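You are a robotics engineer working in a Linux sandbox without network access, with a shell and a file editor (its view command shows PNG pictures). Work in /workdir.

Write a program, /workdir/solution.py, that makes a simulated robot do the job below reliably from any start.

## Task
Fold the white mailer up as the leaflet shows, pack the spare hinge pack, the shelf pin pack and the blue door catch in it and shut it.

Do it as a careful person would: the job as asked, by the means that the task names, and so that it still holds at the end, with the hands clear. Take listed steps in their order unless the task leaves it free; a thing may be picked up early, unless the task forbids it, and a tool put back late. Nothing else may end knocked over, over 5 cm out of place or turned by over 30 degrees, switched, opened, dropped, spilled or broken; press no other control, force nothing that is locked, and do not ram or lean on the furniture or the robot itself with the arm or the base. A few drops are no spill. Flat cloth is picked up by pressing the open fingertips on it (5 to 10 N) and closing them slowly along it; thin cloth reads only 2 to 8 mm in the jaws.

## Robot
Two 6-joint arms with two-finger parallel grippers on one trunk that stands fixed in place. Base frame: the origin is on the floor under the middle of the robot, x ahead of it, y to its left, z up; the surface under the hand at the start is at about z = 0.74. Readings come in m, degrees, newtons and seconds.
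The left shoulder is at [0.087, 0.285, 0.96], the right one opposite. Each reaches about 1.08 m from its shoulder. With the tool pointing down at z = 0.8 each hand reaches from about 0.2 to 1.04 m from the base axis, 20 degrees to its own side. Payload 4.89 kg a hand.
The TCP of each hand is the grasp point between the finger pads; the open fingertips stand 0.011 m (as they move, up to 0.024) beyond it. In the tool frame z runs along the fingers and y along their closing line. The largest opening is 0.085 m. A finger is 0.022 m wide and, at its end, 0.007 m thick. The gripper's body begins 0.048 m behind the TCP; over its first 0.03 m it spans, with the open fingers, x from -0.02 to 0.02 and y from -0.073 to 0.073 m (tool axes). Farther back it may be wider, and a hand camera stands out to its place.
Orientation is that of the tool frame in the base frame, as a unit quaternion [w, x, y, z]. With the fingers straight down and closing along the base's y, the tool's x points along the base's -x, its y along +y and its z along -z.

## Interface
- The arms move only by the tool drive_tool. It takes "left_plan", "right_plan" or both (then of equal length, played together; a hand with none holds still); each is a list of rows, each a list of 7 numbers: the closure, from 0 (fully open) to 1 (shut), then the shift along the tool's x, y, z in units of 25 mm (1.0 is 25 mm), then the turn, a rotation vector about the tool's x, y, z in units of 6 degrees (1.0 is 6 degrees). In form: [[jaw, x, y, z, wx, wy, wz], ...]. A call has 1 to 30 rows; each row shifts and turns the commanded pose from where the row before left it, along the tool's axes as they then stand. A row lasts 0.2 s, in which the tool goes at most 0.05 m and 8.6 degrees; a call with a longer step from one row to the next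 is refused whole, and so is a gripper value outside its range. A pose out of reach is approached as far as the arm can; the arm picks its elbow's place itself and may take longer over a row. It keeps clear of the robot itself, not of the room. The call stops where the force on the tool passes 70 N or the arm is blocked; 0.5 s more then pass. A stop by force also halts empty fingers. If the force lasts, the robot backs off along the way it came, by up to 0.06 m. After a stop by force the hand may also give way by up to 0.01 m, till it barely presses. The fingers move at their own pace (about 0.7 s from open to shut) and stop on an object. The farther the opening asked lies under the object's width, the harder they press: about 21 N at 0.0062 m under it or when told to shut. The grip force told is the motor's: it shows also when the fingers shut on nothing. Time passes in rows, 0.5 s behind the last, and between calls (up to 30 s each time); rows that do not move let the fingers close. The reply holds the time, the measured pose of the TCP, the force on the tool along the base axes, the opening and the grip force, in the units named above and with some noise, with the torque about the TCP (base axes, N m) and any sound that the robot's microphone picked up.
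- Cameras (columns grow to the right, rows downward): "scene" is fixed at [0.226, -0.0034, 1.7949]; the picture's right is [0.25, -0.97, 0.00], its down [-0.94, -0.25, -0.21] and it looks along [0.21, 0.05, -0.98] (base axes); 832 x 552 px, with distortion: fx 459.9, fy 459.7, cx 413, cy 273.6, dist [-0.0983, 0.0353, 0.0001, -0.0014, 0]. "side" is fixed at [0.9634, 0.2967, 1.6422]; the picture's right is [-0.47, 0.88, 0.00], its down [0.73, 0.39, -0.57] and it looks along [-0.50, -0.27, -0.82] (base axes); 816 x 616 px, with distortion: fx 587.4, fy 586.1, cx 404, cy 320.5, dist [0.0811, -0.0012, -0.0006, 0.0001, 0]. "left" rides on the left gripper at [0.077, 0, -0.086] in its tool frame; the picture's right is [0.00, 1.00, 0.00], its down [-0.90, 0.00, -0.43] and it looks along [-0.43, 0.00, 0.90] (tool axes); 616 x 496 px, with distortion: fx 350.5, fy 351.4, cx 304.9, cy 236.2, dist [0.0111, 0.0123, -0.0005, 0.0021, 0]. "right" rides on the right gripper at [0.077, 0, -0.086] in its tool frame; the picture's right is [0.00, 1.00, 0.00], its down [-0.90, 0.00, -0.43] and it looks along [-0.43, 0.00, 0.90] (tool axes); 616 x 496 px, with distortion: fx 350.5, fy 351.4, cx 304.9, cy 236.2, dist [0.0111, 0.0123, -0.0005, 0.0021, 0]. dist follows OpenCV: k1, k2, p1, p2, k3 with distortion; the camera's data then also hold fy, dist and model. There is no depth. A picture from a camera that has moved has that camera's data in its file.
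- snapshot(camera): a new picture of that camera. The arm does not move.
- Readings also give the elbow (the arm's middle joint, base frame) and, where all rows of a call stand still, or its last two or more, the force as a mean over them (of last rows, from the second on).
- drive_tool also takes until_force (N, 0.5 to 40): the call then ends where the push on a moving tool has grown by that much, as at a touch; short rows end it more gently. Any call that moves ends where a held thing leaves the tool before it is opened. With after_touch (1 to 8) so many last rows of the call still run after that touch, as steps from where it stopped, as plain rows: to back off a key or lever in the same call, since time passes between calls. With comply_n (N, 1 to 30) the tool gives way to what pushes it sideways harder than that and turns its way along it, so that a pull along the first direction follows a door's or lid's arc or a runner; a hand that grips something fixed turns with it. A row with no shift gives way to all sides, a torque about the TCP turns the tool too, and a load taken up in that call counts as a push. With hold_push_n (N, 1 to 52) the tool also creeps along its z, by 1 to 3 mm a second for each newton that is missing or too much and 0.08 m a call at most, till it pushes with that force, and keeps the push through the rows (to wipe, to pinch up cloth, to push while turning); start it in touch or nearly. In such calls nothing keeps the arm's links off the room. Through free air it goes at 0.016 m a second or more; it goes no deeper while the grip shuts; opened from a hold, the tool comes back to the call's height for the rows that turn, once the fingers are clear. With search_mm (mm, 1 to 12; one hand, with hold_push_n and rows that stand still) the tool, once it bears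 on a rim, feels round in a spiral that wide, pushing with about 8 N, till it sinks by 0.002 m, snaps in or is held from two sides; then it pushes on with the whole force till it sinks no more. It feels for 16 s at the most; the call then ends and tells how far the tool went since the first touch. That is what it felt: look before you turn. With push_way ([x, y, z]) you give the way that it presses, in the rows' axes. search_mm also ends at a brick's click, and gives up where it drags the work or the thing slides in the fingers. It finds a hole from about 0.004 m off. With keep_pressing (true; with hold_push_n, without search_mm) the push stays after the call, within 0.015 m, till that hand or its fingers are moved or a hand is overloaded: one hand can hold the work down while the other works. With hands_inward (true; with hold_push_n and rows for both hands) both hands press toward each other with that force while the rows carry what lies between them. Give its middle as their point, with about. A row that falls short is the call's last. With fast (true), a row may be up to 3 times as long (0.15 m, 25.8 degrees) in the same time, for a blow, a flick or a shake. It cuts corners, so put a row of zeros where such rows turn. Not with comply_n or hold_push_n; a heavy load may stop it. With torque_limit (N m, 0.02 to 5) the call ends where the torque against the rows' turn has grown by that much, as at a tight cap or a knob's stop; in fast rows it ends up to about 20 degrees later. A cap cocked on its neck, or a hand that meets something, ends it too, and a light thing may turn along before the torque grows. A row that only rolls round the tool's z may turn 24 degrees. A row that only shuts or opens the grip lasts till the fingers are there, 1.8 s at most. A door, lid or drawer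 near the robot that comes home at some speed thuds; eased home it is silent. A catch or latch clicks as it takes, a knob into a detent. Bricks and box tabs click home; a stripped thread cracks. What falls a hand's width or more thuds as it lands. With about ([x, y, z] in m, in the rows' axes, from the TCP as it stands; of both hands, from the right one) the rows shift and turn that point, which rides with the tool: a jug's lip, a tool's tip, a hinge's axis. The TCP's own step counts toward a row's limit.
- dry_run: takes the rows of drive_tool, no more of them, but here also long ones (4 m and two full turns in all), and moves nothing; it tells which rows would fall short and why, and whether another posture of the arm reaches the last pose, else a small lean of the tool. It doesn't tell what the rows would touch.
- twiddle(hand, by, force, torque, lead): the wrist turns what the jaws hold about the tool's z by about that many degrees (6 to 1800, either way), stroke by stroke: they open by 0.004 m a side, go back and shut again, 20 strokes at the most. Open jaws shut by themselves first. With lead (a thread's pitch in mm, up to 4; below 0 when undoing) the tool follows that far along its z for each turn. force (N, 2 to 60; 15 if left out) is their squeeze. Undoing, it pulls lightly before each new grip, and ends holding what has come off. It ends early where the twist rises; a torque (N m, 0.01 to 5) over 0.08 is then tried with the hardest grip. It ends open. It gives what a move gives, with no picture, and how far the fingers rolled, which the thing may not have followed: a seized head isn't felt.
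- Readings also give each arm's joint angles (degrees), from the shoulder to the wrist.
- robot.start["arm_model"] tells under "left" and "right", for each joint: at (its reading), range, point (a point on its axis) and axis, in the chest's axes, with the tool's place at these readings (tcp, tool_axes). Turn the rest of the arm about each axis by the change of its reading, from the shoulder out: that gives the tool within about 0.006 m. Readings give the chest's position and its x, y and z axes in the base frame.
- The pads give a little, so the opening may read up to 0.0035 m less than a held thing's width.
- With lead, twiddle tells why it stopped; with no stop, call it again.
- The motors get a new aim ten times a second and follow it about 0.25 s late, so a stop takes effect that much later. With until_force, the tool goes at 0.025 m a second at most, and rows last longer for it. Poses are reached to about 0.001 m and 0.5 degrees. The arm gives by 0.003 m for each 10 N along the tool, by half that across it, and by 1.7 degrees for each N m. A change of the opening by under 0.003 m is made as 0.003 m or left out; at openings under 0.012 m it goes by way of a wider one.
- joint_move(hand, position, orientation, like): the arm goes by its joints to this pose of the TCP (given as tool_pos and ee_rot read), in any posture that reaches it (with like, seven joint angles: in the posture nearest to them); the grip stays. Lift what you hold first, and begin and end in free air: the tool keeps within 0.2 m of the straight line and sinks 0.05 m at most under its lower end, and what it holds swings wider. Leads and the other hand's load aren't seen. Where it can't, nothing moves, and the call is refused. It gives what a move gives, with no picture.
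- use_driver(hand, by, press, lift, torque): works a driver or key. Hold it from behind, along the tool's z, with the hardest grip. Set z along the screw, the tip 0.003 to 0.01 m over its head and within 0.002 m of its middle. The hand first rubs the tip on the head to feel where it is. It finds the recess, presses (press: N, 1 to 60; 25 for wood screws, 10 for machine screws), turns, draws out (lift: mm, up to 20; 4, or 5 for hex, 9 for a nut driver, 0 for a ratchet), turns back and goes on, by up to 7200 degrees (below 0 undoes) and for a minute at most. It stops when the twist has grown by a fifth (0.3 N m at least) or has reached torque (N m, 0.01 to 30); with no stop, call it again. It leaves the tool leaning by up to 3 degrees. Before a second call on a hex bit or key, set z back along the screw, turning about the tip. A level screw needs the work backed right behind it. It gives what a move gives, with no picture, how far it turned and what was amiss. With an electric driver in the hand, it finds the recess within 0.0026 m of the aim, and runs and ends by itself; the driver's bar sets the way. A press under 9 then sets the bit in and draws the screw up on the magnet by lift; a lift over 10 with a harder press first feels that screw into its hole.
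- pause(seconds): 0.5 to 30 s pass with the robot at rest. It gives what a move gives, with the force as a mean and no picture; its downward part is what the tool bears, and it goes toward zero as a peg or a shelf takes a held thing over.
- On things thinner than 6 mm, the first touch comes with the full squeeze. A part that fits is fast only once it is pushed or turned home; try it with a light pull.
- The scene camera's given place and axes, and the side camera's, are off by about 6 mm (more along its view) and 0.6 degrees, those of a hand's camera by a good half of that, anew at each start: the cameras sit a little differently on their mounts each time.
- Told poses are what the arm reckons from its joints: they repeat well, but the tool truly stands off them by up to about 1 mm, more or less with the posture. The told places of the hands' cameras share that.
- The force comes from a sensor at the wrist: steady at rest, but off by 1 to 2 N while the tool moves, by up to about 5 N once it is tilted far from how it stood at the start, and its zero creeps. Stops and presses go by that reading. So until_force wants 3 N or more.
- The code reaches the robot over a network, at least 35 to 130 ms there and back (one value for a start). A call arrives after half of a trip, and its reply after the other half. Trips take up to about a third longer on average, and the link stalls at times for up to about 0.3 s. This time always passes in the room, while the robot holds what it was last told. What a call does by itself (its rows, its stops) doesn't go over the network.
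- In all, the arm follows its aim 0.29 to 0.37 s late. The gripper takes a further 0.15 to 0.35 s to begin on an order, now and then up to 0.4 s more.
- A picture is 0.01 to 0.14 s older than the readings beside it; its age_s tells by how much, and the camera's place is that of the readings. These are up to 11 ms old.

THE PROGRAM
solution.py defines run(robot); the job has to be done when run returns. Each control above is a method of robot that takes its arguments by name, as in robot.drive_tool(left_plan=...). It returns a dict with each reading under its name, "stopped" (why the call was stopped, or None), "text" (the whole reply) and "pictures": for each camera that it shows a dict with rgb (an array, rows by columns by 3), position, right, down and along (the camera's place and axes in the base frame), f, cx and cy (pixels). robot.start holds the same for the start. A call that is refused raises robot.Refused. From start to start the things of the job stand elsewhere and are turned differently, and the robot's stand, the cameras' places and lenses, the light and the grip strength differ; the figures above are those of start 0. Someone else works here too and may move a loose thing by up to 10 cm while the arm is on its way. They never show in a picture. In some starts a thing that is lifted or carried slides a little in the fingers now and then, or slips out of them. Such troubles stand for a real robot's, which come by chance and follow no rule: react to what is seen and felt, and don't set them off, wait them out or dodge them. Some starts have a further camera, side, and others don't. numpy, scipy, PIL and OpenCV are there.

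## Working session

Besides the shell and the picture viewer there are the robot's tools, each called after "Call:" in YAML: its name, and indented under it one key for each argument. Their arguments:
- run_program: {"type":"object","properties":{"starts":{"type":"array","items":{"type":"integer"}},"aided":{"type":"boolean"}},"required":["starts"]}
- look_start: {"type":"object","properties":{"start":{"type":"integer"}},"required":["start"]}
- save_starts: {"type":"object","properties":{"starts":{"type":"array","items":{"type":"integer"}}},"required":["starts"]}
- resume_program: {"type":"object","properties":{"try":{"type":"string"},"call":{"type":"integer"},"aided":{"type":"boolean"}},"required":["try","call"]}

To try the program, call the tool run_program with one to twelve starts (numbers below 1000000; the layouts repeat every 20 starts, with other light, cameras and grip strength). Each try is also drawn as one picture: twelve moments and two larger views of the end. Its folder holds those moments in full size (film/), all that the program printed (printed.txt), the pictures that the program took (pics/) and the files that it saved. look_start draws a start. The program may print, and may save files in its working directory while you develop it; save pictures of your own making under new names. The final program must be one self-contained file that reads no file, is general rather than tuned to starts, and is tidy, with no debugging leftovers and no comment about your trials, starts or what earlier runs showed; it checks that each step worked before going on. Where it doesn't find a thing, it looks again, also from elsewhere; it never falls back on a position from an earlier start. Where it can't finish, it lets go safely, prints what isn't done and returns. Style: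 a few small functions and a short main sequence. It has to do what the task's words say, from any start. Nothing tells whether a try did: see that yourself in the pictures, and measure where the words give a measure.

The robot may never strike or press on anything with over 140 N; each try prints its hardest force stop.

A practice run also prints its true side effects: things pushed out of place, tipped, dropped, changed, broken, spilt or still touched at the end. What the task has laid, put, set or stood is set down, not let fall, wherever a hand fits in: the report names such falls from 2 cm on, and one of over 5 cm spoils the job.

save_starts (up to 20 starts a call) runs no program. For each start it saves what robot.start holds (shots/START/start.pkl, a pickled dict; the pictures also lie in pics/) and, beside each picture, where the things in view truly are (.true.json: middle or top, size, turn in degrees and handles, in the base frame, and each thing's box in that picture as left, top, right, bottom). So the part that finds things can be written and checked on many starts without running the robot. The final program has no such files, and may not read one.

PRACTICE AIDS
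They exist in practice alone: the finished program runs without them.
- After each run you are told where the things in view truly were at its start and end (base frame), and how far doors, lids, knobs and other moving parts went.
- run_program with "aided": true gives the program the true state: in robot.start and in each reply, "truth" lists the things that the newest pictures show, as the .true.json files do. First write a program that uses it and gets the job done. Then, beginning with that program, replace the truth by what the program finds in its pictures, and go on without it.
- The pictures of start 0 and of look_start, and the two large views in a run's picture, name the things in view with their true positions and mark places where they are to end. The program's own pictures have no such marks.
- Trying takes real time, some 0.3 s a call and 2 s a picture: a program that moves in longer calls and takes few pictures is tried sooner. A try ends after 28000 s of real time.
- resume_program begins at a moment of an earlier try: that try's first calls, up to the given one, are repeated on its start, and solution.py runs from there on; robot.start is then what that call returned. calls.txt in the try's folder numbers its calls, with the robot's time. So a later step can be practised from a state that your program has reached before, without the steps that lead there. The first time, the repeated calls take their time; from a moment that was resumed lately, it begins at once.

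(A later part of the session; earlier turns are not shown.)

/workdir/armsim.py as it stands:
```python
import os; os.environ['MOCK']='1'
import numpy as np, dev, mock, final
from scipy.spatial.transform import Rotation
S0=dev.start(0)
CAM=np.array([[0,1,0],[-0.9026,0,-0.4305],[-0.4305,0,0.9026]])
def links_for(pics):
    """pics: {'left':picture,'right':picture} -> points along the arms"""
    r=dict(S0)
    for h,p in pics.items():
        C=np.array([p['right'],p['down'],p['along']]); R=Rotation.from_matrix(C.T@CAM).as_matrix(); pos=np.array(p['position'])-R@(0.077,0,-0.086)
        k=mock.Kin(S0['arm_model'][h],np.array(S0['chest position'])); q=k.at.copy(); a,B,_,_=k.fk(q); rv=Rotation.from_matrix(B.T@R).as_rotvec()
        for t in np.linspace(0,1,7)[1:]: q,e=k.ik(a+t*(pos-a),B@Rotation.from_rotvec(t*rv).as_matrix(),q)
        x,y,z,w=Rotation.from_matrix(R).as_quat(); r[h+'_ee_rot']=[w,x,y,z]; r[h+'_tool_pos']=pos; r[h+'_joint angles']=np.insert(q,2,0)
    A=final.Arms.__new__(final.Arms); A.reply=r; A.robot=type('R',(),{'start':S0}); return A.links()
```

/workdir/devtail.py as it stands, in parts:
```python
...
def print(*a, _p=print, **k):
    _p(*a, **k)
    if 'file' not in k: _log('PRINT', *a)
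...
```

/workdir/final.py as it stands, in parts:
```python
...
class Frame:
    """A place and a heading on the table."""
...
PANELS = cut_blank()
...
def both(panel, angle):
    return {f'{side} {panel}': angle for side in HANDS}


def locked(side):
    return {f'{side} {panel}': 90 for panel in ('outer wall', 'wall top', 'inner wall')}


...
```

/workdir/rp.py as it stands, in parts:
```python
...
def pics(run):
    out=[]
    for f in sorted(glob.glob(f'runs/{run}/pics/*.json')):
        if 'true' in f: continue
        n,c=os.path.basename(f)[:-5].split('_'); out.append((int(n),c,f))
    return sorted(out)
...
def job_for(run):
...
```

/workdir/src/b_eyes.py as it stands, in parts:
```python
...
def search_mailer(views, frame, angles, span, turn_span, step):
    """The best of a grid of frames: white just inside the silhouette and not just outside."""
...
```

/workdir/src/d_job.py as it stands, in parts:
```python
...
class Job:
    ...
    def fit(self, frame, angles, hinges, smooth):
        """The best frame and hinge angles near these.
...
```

View /workdir/pics/a.png

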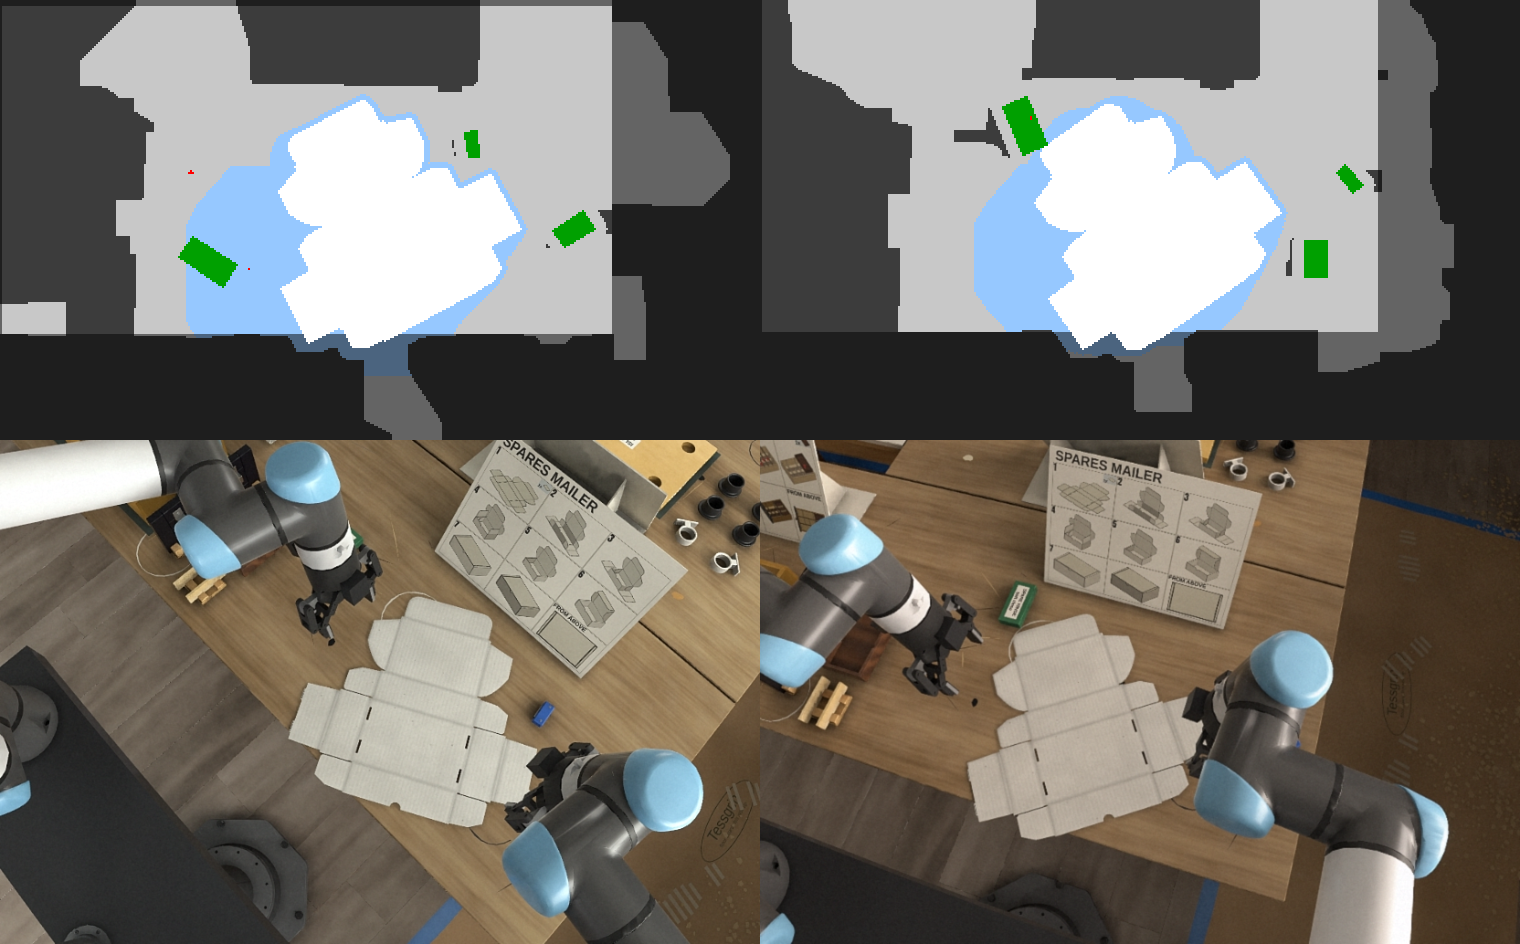

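```bash
cd /workdir && cat > t15.py <<'E'
from rp import *
import pickle
def calls(run): return [l.split() for l in open(f'runs/{run}/calls.txt')]
A0={**dict.fromkeys(PANELS,0.0),'tuck flap':48,'back wall':85,'front wall':85,**both('front ear',95),**both('back ear',94)}
RUNS=['043_start3007','042_start2018','042_start2019','042_start2000','042_start2009','043_start3014','043_start3003','042_start2014']
for run in RUNS[int(sys.argv[1])::2]:
    job=job_for(run); P=pics(run); F=None
    # lock surveys: those after the long stretches between pictures
    gaps=[(t,t[0][0]-max(n for n,c,f in P if n<t[0][0])) for t in job.T]
    idx=[k for k,(t,g) in enumerate(gaps) if g>=19 and k>4]
    lo=next(k for k in idx if gaps[k][1]>=24); A=dict(A0); side='right'
    for t,g in gaps[lo:]:
        job.views=job.V(t)
        if F is None: F=search_mailer(job.views,Frame(540,20,-90),{**A,**locked('right')},72,6,6)
        hinges=['back wall','front wall','lid','tuck flap',*locked(side)]
        L={**A,**locked(side),'front wall':90,'back wall':89}
        fits=[job.fit(F,a,hinges,False) for a in (A,{**A,side+' outer wall':50,side+' inner wall':85},L)]
        print(run[9:],t[0][0],g,side,' | '.join('%.0f %d/%d'%(f.evidence-fits[2].evidence,f.angles[side+' outer wall'],f.angles[side+' inner wall']) for f in fits),flush=True)
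        if g>=(24 if not A.get('retry') else 12) and not (fits[1].evidence>fits[2].evidence+30):
            if side=='left': break
            A=L; side='left'; F=fits[2].frame; A.pop('retry',0)
        else: A['retry']=1
E
export OMP_NUM_THREADS=1; timeout 560 python3 t15.py 0 > /tmp/o0.txt 2>&1 & timeout 560 python3 t15.py 1 > /tmp/o1.txt 2>&1; wait; cat /tmp/o0.txt /tmp/o1.txt
```

```text
3007 230 30 right -53 88/61 | -152 88/61 | 0 89/90
3007 258 24 left -28 132/13 | 111 47/70 | 0 95/90
3007 274 12 left -128 122/51 | -31 100/127 | 0 134/90
2019 209 27 right -63 90/0 | 6 47/53 | 0 37/90
2019 229 16 left 177 0/0 | 95 -23/37 | 0 90/90
2019 254 21 left 110 0/0 | -12 98/90 | 0 109/90
2009 273 31 right -49 91/61 | -49 90/60 | 0 86/90
2009 305 28 left -60 132/17 | -33 90/97 | 0 93/90
3003 268 31 right -83 88/60 | -54 90/58 | 0 90/90
3003 300 28 left -39 108/24 | 37 93/101 | 0 86/90
3003 315 11 left -17 108/24 | -12 90/63 | 0 85/90
3003 330 11 left -35 108/26 | -11 90/97 | 0 86/90
3003 346 11 left -46 108/60 | 1 94/100 | 0 90/90
3003 362 11 left -45 108/67 | 18 92/100 | 0 90/90
3003 378 11 left -44 108/67 | 11 93/101 | 0 90/90
3003 397 15 left 133 108/25 | 177 92/65 | 0 88/90
2018 242 27 right -12 67/-29 | 2 48/48 | 0 37/90
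2018 261 15 left 90 -1/-1 | -41 -23/38 | 0 108/90
2018 285 20 left 97 -1/0 | 4 109/61 | 0 109/90
2000 199 26 right -11 66/-25 | 30 43/51 | 0 41/90
2000 224 21 left 129 -1/-1 | 11 101/93 | 0 93/90
2000 256 28 left -16 90/97 | -16 90/97 | 0 86/90
3014 474 31 right -61 89/61 | -108 91/60 | 0 85/90
3014 505 27 left -61 119/1 | 8 92/105 | 0 86/90
2014 217 32 right -54 75/0 | -21 90/60 | 0 86/90
2014 250 29 left -43 119/1 | -129 79/72 | 0 86/90
```

```bash
cd /workdir; ls; wc -l src/*; diff -r src v43 && echo same
```

```text
__pycache__
armsim.py
build
dev.py
devtail.py
ed.py
exp19.py
exp36.py
exp37.py
exp39.py
final.py
full.py
geo.py
lg
lib.py
lib2.py
lk.py
lq
lv
mock.py
mock2.py
pics
rp.py
runs
sh.py
shots
smoke.py
solution.py
src
start0
steps.py
t1.py
t10.py
t11.py
t12.py
t13.py
t14.py
t15.py
t2.py
t3.py
t4.py
t5.py
t6.py
t7.py
t8.py
t9.py
top.py
v21
v25
v31
v34
v35
v38
v42
v43
  143 src/a_geo.py
  287 src/b_eyes.py
  187 src/c_arms.py
  117 src/d_job.py
  266 src/e_fold.py
  238 src/f_pack.py
   65 src/g_main.py
 1303 total
same
```

```bash
cd /workdir; cat src/d_job.py; cat src/g_main.py
```

```text
# ---------------------------------------------------------------- looking and holding

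FRONT = tool(-90)
LOOK = at((190, 20, 270), tool(0, 12, 0), OPEN)
OVERVIEWS = [at((180, 80, 310), FRONT, OPEN), at((330, 0, 310), tool(-120), OPEN), at((300, 150, 310), FRONT, OPEN)]
IN_BASE = tool(-55, 18, -55)
Fit = namedtuple('Fit', 'evidence agreeing frame angles')


class Job:
    """The robot, and what it has seen of the bench, the mailer and its hinges."""

    def __init__(self, robot):
        self.robot, self.arms = robot, Arms(robot)
        self.mounts = {camera: np.zeros(6) for camera in ('scene', *HANDS)}
        self.frame, self.line, self.bench, self.views = Frame(530, 0, -90), 0, None, []
        self.angles, self.places, self.tries = dict.fromkeys(PANELS, 0.0), {}, 0

    def hand(self, side):
        return Hand(self.arms, self.frame, side)

    def view(self, camera, reply):
        return View(camera, reply['pictures'][camera], self.mounts[camera], self.arms.links())

    def look(self, *cameras):
        return [self.view(camera, self.robot.snapshot(camera=camera)) for camera in cameras or self.mounts]

    def stand_back(self, pose=LOOK):
        """Take both hands out of the mailer, one that holds it down last, to where their cameras see it."""
        hands = [Hand(self.arms, Frame(self.frame.x, self.frame.y, -90), side) for side in SIDE]
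        for holder, other in permutations(hands):
            if holder.name in self.arms.pressing:
                other.move(way_out(other.aim()))
                self.arms.lift(holder.name)
        self.arms.move({hand.name: hand.to_base(way_out(hand.aim()) + [pose] * 3) for hand in hands})
        for name in HANDS:
            self.arms.take_measured(name)

    def find_blank(self):
        """Find the flat blank and the bench around it, and calibrate the cameras on its outline."""
        views = [self.view(camera, self.robot.start) for camera in self.mounts]
        for overview in OVERVIEWS:
            self.frame = search_mailer(views[:1], Frame(530, 0, -90), {}, 330, 180, 16)
            for pose in (overview, LOOK):
                self.stand_back(pose)
                views += self.look()
            self.frame = search_mailer(views[-3:], self.frame, {}, 24, 10, 6)
            self.frame, agreeing = fit_mailer(views, self.frame, {}, calibrate=True)
            if agreeing > 0.6:
                self.views, self.bench = views, Bench(views, self.frame)
                self.note_parts()
                return
            views = views[-3:]
            for mount in self.mounts.values():
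                mount[:] = 0
        raise Unfinished('the flat mailer cannot be found')

    def note_parts(self):
        for name in PARTS:
            self.places[name] = find_part(self.views, name, self.bench) or self.places.get(name)

    def fit(self, frame, angles, hinges, smooth):
        """The best frame and hinge angles near these.

        A rolled side wall holds the walls beside it. It shows few edges, so it is given credit if all went smoothly.
        """
        rolled_up = [side for side in HANDS if angles[side + ' wall top']]
        held = {f'{side} {panel}' for side in rolled_up for panel in ('inner wall', 'front ear', 'back ear')}
        held |= {'left wall top', 'right wall top', *['front wall', 'back wall'] * bool(rolled_up)}
        frame = fit_mailer(self.views, frame, angles)[0]
        angles = fit_hinges(self.views, frame, angles, set(hinges) - held)
        frame, agreeing = fit_mailer(self.views, frame, angles)
        return Fit(evidence(self.views, frame, angles) + 60 * smooth * len(rolled_up), agreeing, frame, angles)

    def survey(self, expected=(), smooth=False):
        """Measure where the mailer is and how it is folded: as it was, as it is expected, or in between."""
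        guesses = [self.angles] + ([{**self.angles, **expected}] if expected else [])
        hinges = ['back wall', 'front wall', 'lid', 'tuck flap', *expected]
        for pose in (LOOK, *OVERVIEWS, LOOK):
            self.stand_back(pose)
            self.views = self.look()
            fits = [self.fit(self.frame, angles, hinges, smooth) for angles in guesses]
            if max(fits, key=lambda fit: fit.evidence).agreeing < 0.62:
                fits += [self.fit(search_mailer(self.views, self.frame, angles, 144, 40, 9), angles, hinges, smooth)
                         for angles in guesses]
            best = max(fits, key=lambda fit: fit.evidence)
            if best.agreeing > 0.42:
                self.frame, self.angles = best.frame, best.angles
                self.note_parts()
                return
        raise Unfinished('the mailer cannot be made out')

    def confirm(self, *cameras):
        """Make sure that the mailer still is where it was seen."""
        if evidence(self.look(*cameras), self.frame, self.angles) < 25 - 15 * self.tries:
            raise Hitch('the mailer has moved')

    def hold(self, side, spot, axes, force, height=3):
        """Pin the mailer down at this spot with one hand's shut fingers."""
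        hand, spot = self.hand(side), (*spot, height)
        hand.move(way_in(resting(spot, axes, 16)))
        self.confirm(SIDE[-side])
        hand.move([resting(spot, axes, 6), resting(spot, axes, -4)], 6)
        self.arms.press(hand.name, force)

    def attempt(self, action, *details, expected=()):
        """Try an action, then take the hands out and see what came of it."""
        smooth = True
        try:
            action(self, *details)
        except Hitch as hitch:
            print(f'A step went wrong: {hitch}.')
            self.arms.let_go()
            smooth = False
        self.survey(expected, smooth)


# ---------------------------------------------------------------- the job

Fold = namedtuple('Fold', 'action side angles')


def both(panel, angle):
    return {f'{side} {panel}': angle for side in HANDS}


def locked(side):
    return {f'{side} {panel}': 90 for panel in ('outer wall', 'wall top', 'inner wall')}


FOLDS = {
    'crease the tuck flap': Fold(crease_tuck, -1, {'tuck flap': 63}),
    'raise the back wall': Fold(raise_back_wall, -1, {'back wall': 87, 'tuck flap': 48, **both('back ear', -24)}),
    'raise the front wall': Fold(raise_front_wall, -1, {'front wall': 90, **both('front ear', -35)}),
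    'fold the left ears in': Fold(fold_ears, -1, {'left front ear': 95, 'left back ear': 94, 'back wall': 80}),
    'fold the right ears in': Fold(fold_ears, 1, {'right front ear': 95, 'right back ear': 94, 'front wall': 80}),
    'lock the right side': Fold(lock_side, 1, {**locked('right'), 'front wall': 90, 'back wall': 89}),
    'lock the left side': Fold(lock_side, -1, locked('left')),
    'fold the left wing': Fold(fold_wing, -1, {'left lid wing': 95}),
    'fold the right wing': Fold(fold_wing, 1, {'right lid wing': 95}),
}
SHUT = Fold(shut_lid, 1, {'lid': 90, 'tuck flap': 90})


def make_fold(job, action, side, angles):
    """Work at a fold until the cameras show that it stays."""
    for job.tries in range(6):
        if not job.angles['right wall top']:
            make_room(job)
        job.attempt(action, side, expected=angles)
        if all(job.angles[name] > angle - (9 if name == 'lid' else 13) for name, angle in angles.items() if angle > 50):
            return
    raise Unfinished('the fold does not stay')


def pack_part(job, name):
    for _ in range(6):
        job.attempt(pack, name)
        if lies_in_mailer(job.views, name, job.frame):
            return
    raise Unfinished(f'the {name} does not get into the mailer')


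def run(robot):
    job = Job(robot)
    steps = [('find the mailer', Job.find_blank, ()), ('find the parts', choose_line, ()),
             *((title, make_fold, step) for title, step in FOLDS.items()),
             *((f'pack the {name}', pack_part, (name,)) for name in PARTS),
             ('shut the lid', make_fold, SHUT)]
    try:
        while steps:
            _, action, details = steps[0]
            action(job, *details)
            steps.pop(0)
        print('The mailer is folded, packed and shut.')
    except (Unfinished, Hitch, robot.Refused) as reason:
        print(f'Stopped: {reason}. Not done: {", ".join(title for title, _, _ in steps)}.')
        with suppress(Hitch, robot.Refused):
            job.arms.let_go()
            job.stand_back()
```

```bash
cd /workdir; cat src/e_fold.py
```

```text
# ---------------------------------------------------------------- folding

class Crease:
    """A level hinge, and the shut fingers working on its panel with their narrow side."""

    def __init__(self, pivot, bearing, length, camera_outside=True):
        self.pivot, self.outward, self.length = np.array([*pivot, 0.0]), np.append(way(bearing), 0), length
        self.axes, self.edge = (tool(bearing), (-11, 0)) if camera_outside else (tool(bearing + 180), (11, 0))

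    def at(self, radius, height):
        return at(self.pivot + radius * self.outward + height * UP, self.axes, 0, self.edge)

    def behind(self, angle):
        """The fingers against the panel's outer face when it stands at this angle."""
        if angle > 90:
            return self.at(*((0, 1.5) + (self.length - 13) * way(angle) + 1.5 * way(angle - 90)))
        radius, height = self.length * way(angle) + 1.5 * way(angle - 90)
        return self.at(radius, max(0.5, height - np.interp(angle, (50, 90), (21, 11.5))))


def pry(job, hand, crease, panel, force, depth):
    """Push on the cut edge of a flat panel and carry it up by friction, so that it stays ajar."""
    length, radius = crease.length, crease.length - depth
    if job.angles[panel] > 18:
        hand.move(way_in(crease.at(length + 9, 90)))
        return
    hand.move(way_in(crease.at(length + 9, 10)))
    rest = hand.force()
    hand.move([crease.at(length + 7, 4)] + [crease.at(r, -0.8) for r in (length + 6, radius, radius)], 6)
    for _ in range(3):
        missing = force + 3 * min(job.tries, 3) - (hand.force() - rest) @ crease.outward
        if missing < 2:
            break
        radius -= min(6, missing / 2)
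        hand.move([crease.at(radius, -0.8)] * 2)
    reached = (hand.tip(crease.edge) - crease.pivot) @ crease.outward
    arc = [(reached - length, np.interp(angle, (0, 40), (-0.8, 1.5)))
           + (length - np.interp(angle, (30, 90), (reached - radius, 3.5))) * way(angle)
           for angle in (6, 14, 22, 30, 38, 46, 54, 63)]
    hand.move([crease.at(*point) for point in arc], 40)


def sweep(hand, crease, end):
    """Get under a panel that stands ajar and carry it over to this angle."""
    length = crease.length
    hand.move([crease.at(*((length + 9) * way(63))), crease.at(length + 9, 45), crease.at(length + 6, 2)])
    hand.move([crease.behind(a) for a in (10, 22, 35, 48, 62, 76, 90, 105, 120, (120 + end) / 2, end)], 25)


def pinch(hand, poses):
    hand.move(poses + poses[-1:])
    if not 1.8 < hand.gap() < 8:
        raise Hitch('there is no card between the fingers')


def swing(hinge, toward, axes_at, angles, radius):
    """Poses that push a flap round an upright hinge; toward is the sign of Y on the side it folds to."""
    poses = []
    for angle in angles:
        along, normal = (np.append(way(toward * a), 0) for a in (angle, angle - 90))
        axes = axes_at(angle)
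        poses.append(at(hinge + radius * along + 1.5 * normal, axes, 0, -11 * np.clip(4 * normal @ axes[:, :2], -1, 1)))
    return poses


def overfold(hand, poses, back):
    """Bend a flap far past square, since card springs back, and ease off along the same poses."""
    hand.move(poses, 30)
    hand.arms.wait(2)
    hand.move([poses[-k] for k in back], 30)


def crease_tuck(job, side):
    hand, crease = job.hand(side), Crease((0, 259.1), 90, 57, camera_outside=False)
    job.hold(-side, (10, 150), tool(0, 38, -35), 45)
    pry(job, hand, crease, 'tuck flap', 28, 11)
    sweep(hand, crease, 122)
    job.arms.wait(2)
    hand.move([crease.behind(95), crease.at(35, 60), crease.at(35, 85)], 40)


def carry_lid(hand):
    """Lift the lid by the tuck flap, so that the back wall stays half raised."""
    def around(angle, gap=0, rise=0):
        lean = np.interp(angle, (20, 98), (0, 30))
        y, z = (66.5, 1.5 + rise) + 194 * way(angle) + 18.5 * way(90 + lean)
        return at((-30, y, z), tool(0, lean, -90))._replace(gap=gap)

    hand.move(way_in(at((-30, 274, 20), tool(0), OPEN)))
    pinch(hand, [at((-30, y, 20), tool(0), gap) for y, gap in ((266, 55), (262, 30), (259.1, 10), (259.1, 0))])
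    hand.move([around(angle) for angle in (6, 12, 20, 28, 36, 44, 52, 60, 72, 84, 92, 100)])
    hand.arms.wait(2)
    hand.move([around(86), around(72), around(56), around(56, 60), around(56, OPEN), around(56, OPEN, 60)])


def raise_back_wall(job, side):
    def behind(radius, height, lean=10):
        return at((0, 66.5 + radius, height), tool(0, lean, 90), 0, (0, 6.5))

    hand, angle = job.hand(side), job.angles['back wall']
    job.hold(-side, (205, 10), tool(0, 30, 0), 40)
    if angle < 10:
        carry_lid(hand)
        angle = 45
    else:
        hand.move([at((200, 250, 270), tool(0))])
    radius, height = 200 * way(np.clip(angle - 15, 2, 30))
    hand.move([behind(radius + 12, 235, -15), behind(radius + 12, height + 32, 15), behind(radius, height, 22)])
    arc = [behind(*(178 * way(a)), 22) for a in range(6, 107, 10) if a > min(angle - 15, 30)]
    hand.move(arc + [behind(-33, 125, 22), behind(-10, 80, 18), behind(0, 55, 15), behind(-25, 51), behind(-40, 44)], 35)
    hand.move([behind(-45, 36), behind(-48, 28), behind(-50, 20), behind(-50, 16)], 10)
    job.arms.wait(4)
    hand.move([behind(-42, 43), behind(-25, 55), behind(0, 58, 15), behind(20, 58, 15), behind(70, 100)], 30)


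def raise_front_wall(job, side):
    hand, crease = job.hand(side), Crease((70, -66.4), -90, 63)
    job.hold(-side, (-20, 15), rolled(35, 8), 45)
    pry(job, hand, Crease((30, -66.4), -90, 63), 'front wall', 27, 16)
    sweep(hand, crease, 135)
    hand.move([crease.at(-43, height) for height in (36, 28, 20, 11)], 10)
    job.arms.wait(4)
    hand.move([crease.behind(angle) for angle in (135, 110, 95, 80)] + [crease.at(30, 100)], 30)


def fold_ears(job, side):
    def from_behind(angle):
        return tool(np.interp(angle, (40, 165), (0, -30)), np.interp(angle, (60, 165), (41, 30)),
                    np.interp(angle, (50, 165), (0, -70)))

    def from_front(angle):
        return tool(-90, np.interp(angle, (20, 75, 110, 150), (0, 8, 8, 0)), -90)

    hand, angles = job.hand(side), (-55, -35, -15, 10, 35, 55, 75, 95, 115, 130, 145, 160, 170)
    job.hold(-side, (35, 4), IN_BASE, 25)
    hand.move([at((260, 60, 130), tool(-30, 20, 0)), at((225, 135, 80), from_behind(0)),
               at((190, 130, 40), from_behind(0))])
    overfold(hand, swing((105, 71, 30), -1, from_behind, angles, 45), (3, 5, 6))
    poses = swing((105, -71, 30), 1, from_front, angles, 45)
    hand.move([at((150, 0, 70), from_behind(95)), at((160, -70, 110), tool(-70, 10, 0)),
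               at((135, -125, 100), FRONT), poses[0]])
    overfold(hand, poses[1:], (3, 5, 6))
    hand.move([at((135, -35, 100), tool(-90, 5, -90))])


def square_walls(hand):
    """Push the front and back walls upright again, so that the side wall can roll over their ears."""
    front = ((-90, 100), (-90, 45), (-76, 45), (-65, 45), (-65, 45), (-70, 45), (-85, 45), (-85, 100))
    back = ((215, 40), (215, 120), (142, 120), (142, 90), (142, 72), (142, 61), (142, 61), (142, 70), (142, 82),
            (142, 100), (215, 100))
    poses = [at((80, y, z), tool(-90, 10, 0), 0, (-11, 0)) for y, z in front]
    hand.move(way_in(poses[0]) + poses[1:])
    hand.move([at((200, -40, 130), tool(-60))] + [at((x, y, 150), tool(0, 12, 0), 0, (0, 6.5)) for x, y in back])


def raise_side_wall(job, hand):
    """Crease the inner wall, then lift the outer wall by it, so that both stay half raised."""
    def over(x, z, roll=0, gap=0):
        return at((x, -4, z), rolled(roll, 15), gap)

    def around(angle, gap=0):
        roll = np.interp(angle, (0, 50), (0, -15))
        return over(*((108.3, 1.5) + 69.7 * way(angle) + 20.5 * way(90 - roll)), roll, gap)

    crease = Crease((178, -6), 0, 62)
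    pry(job, hand, crease, f'{hand.name} inner wall', 21, 10)
    sweep(hand, crease, 143)
    hand.arms.wait(3)
    hand.move([crease.behind(110), crease.at(20, 85), over(182, 90, 0, 60), over(182, 22, 0, 60)])
    pinch(hand, [over(180, 22, 0, 35), over(178, 22, 0, 10), over(178, 22)])
    hand.move([around(angle) for angle in (10, 20, 30, 40, 50, 60, 70, 79, 87, 87, 87, 87)])
    hand.move([around(72), around(58), around(44), around(44, 25), around(44, 50)], 30)


def roll_side_wall(hand):
    """Straddle the side wall, squeeze the inner wall over the ears and press its tabs into the slots."""
    def straddle(x, z, roll, gap, y=30, lean=22):
        return at((x, y, z), rolled(roll, lean), gap, (0, -gap / 2))

    def squeeze(z, gap, lean=45, roll=0):
        return straddle(min(110, 105 + gap / 2), z, roll, gap, 30, lean)

    def astride(x, z, gap, roll=0):
        return at((x, 30, z), rolled(roll, 45), gap)

    hand.move([straddle(181, 70, 0, 60, 5, 15), straddle(182, 50, 20, OPEN, 18, 17), straddle(168, 33, 46, OPEN)], 30)
    hand.move([straddle(*((108.3, 1.5) + radius * way(angle)), roll, OPEN) for angle, radius, roll in
               ((38, 62, 47), (50, 60, 48), (63, 59, 50), (76, 58, 53), (88.3, 57.5, 56))], 15)
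    hand.move([squeeze(59, gap, 22, 56) for gap in (70, 55, 55, 55, 55)])
    hand.move([squeeze(59, 54, 24, 40), squeeze(60, 52, 32, 20), squeeze(59, 48, 42, 5), squeeze(46, 46)], 10)
    if hand.gap() > 52:
        hand.move([squeeze(59, OPEN)] * 3)
        raise Hitch('the inner wall is wedged between the fingers')
    hand.move([squeeze(z, gap) for z, gap in ((38, 40), (33, 34), (32, 22), (32, 10), (32, 2), (32, 2))], 6)
    hand.move([astride(106, 22, 2)] * 2 + [astride(110, 17, 15, -3)] * 4 + [astride(106, 17, 2)] * 2, 5)
    heard = hand.arms.reply['text']
    for height in (9, 4, 0):
        hand.move([astride(105, height, 2)] * 2, 4)
        heard += hand.arms.reply['text']
        if 'click' in heard:
            break
    hand.move([astride(105, height, 20), astride(105, 22, 24), astride(105, 34, 28)])
    hand.move([straddle(120, 60, 0, 30, 15, 35), straddle(120, 90, 0, 30, -10, 25), at((150, -50, 120), FRONT, 30)], 30)
    if 'click' not in heard:
        raise Hitch('the tabs did not click')


def lock_side(job, side):
    hand = job.hand(side)
    job.hold(-side, (28, 4), IN_BASE, 34)
    if job.angles[f'{SIDE[-side]} wall top'] < 60:
        square_walls(hand)
    if job.angles[f'{SIDE[side]} outer wall'] < 20:
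        raise_side_wall(job, hand)
    else:
        hand.move(way_in(at((190, 5, 110), rolled(0, 15), 60)))
    roll_side_wall(hand)


def fold_wing(job, side):
    def axes_at(angle):
        return tool(np.interp(angle, (30, 150), (0, -27)), np.interp(angle, (20, 110), (35, 51)),
                    np.interp(angle, (20, 130), (0, -62)))

    hand, angles = job.hand(side), (-45, -25, -10, 5, 20, 35, 55, 75, 95, 115, 130, 145, 160, 172, 184)
    poses = swing((97, 66.5, 120), -1, axes_at, angles, 36)
    job.hold(-side, (14, 0), IN_BASE, 25)
    hand.move([at((220, 0, 135), axes_at(0)), at((215, 120, 135), axes_at(0)), poses[0]])
    overfold(hand, poses[1:], (3, 5, 7, 8))
    hand.move([at((170, 0, 135), axes_at(60))])


def shut_lid(job, side):
    """Curl the tuck flap between lid and finger, steer it behind the front wall and press the lid home."""
    hinge = np.array([66.5, 64.5])

    def curling(opening, curl, depth=34, slack=0):
        lean, normal = np.interp(opening, (9, 25, 90), (5, 15, -22)), way(90 - opening)
        corner = hinge + 129.7 * way(180 - opening)
        point = corner + depth * way(180 - opening + curl) + 1.5 * way(90 - opening + curl)
        gap = min(OPEN, ((corner - point) @ normal + 2.5) / (way(lean) @ normal) + slack)
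        return at((-25, *point), tool(0, lean, -90), gap, (0, gap / 2))

    def pressing(opening, lean=-8):
        tip = hinge + 58 * way(180 - opening) + 2.5 * way(90 - opening)
        return at((-25, *tip), tool(0, lean, -90), 80, (0, -40))

    hand, holder, ajar = job.hand(side), job.hand(-side), min(90, 90 - job.angles['lid'])
    if ajar > 25:
        job.hold(-side, (112.5, -35), tool(0, 18, 0), 35, height=61)
        poses = [curling(ajar, *each) for each in
                 ((34, 52, 34), (50, 46, 30), (62, 44, 26), (75, 42, 19), (90, 40, 14), (103, 38, 10), (118, 36))]
        hand.move([at((200, 0, 280), tool(0)), poses[0]._replace(place=poses[0].place + 40 * UP)])
        hand.move(poses, 15)
        hand.move([curling(opening, 121) for opening in (83, 76, 68, 60, 52, 44, 37, 31, 25, 20) if opening < ajar], 20)
        hand.move([curling(16, 113, 28), curling(12, 105, 21), curling(9, 99, 15), curling(9, 99, 15)], 10)
        hand.move([pressing(8, 0), pressing(7)])
        job.arms.lift(holder.name)
        holder.move(way_out(holder.aim()))
    else:
        hand.move(way_in(pressing(ajar + 15)))
    hand.move([pressing(opening) for opening in (3, 0, -3)], 10)
    job.arms.press(hand.name, 14)
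    job.arms.wait(4)
```

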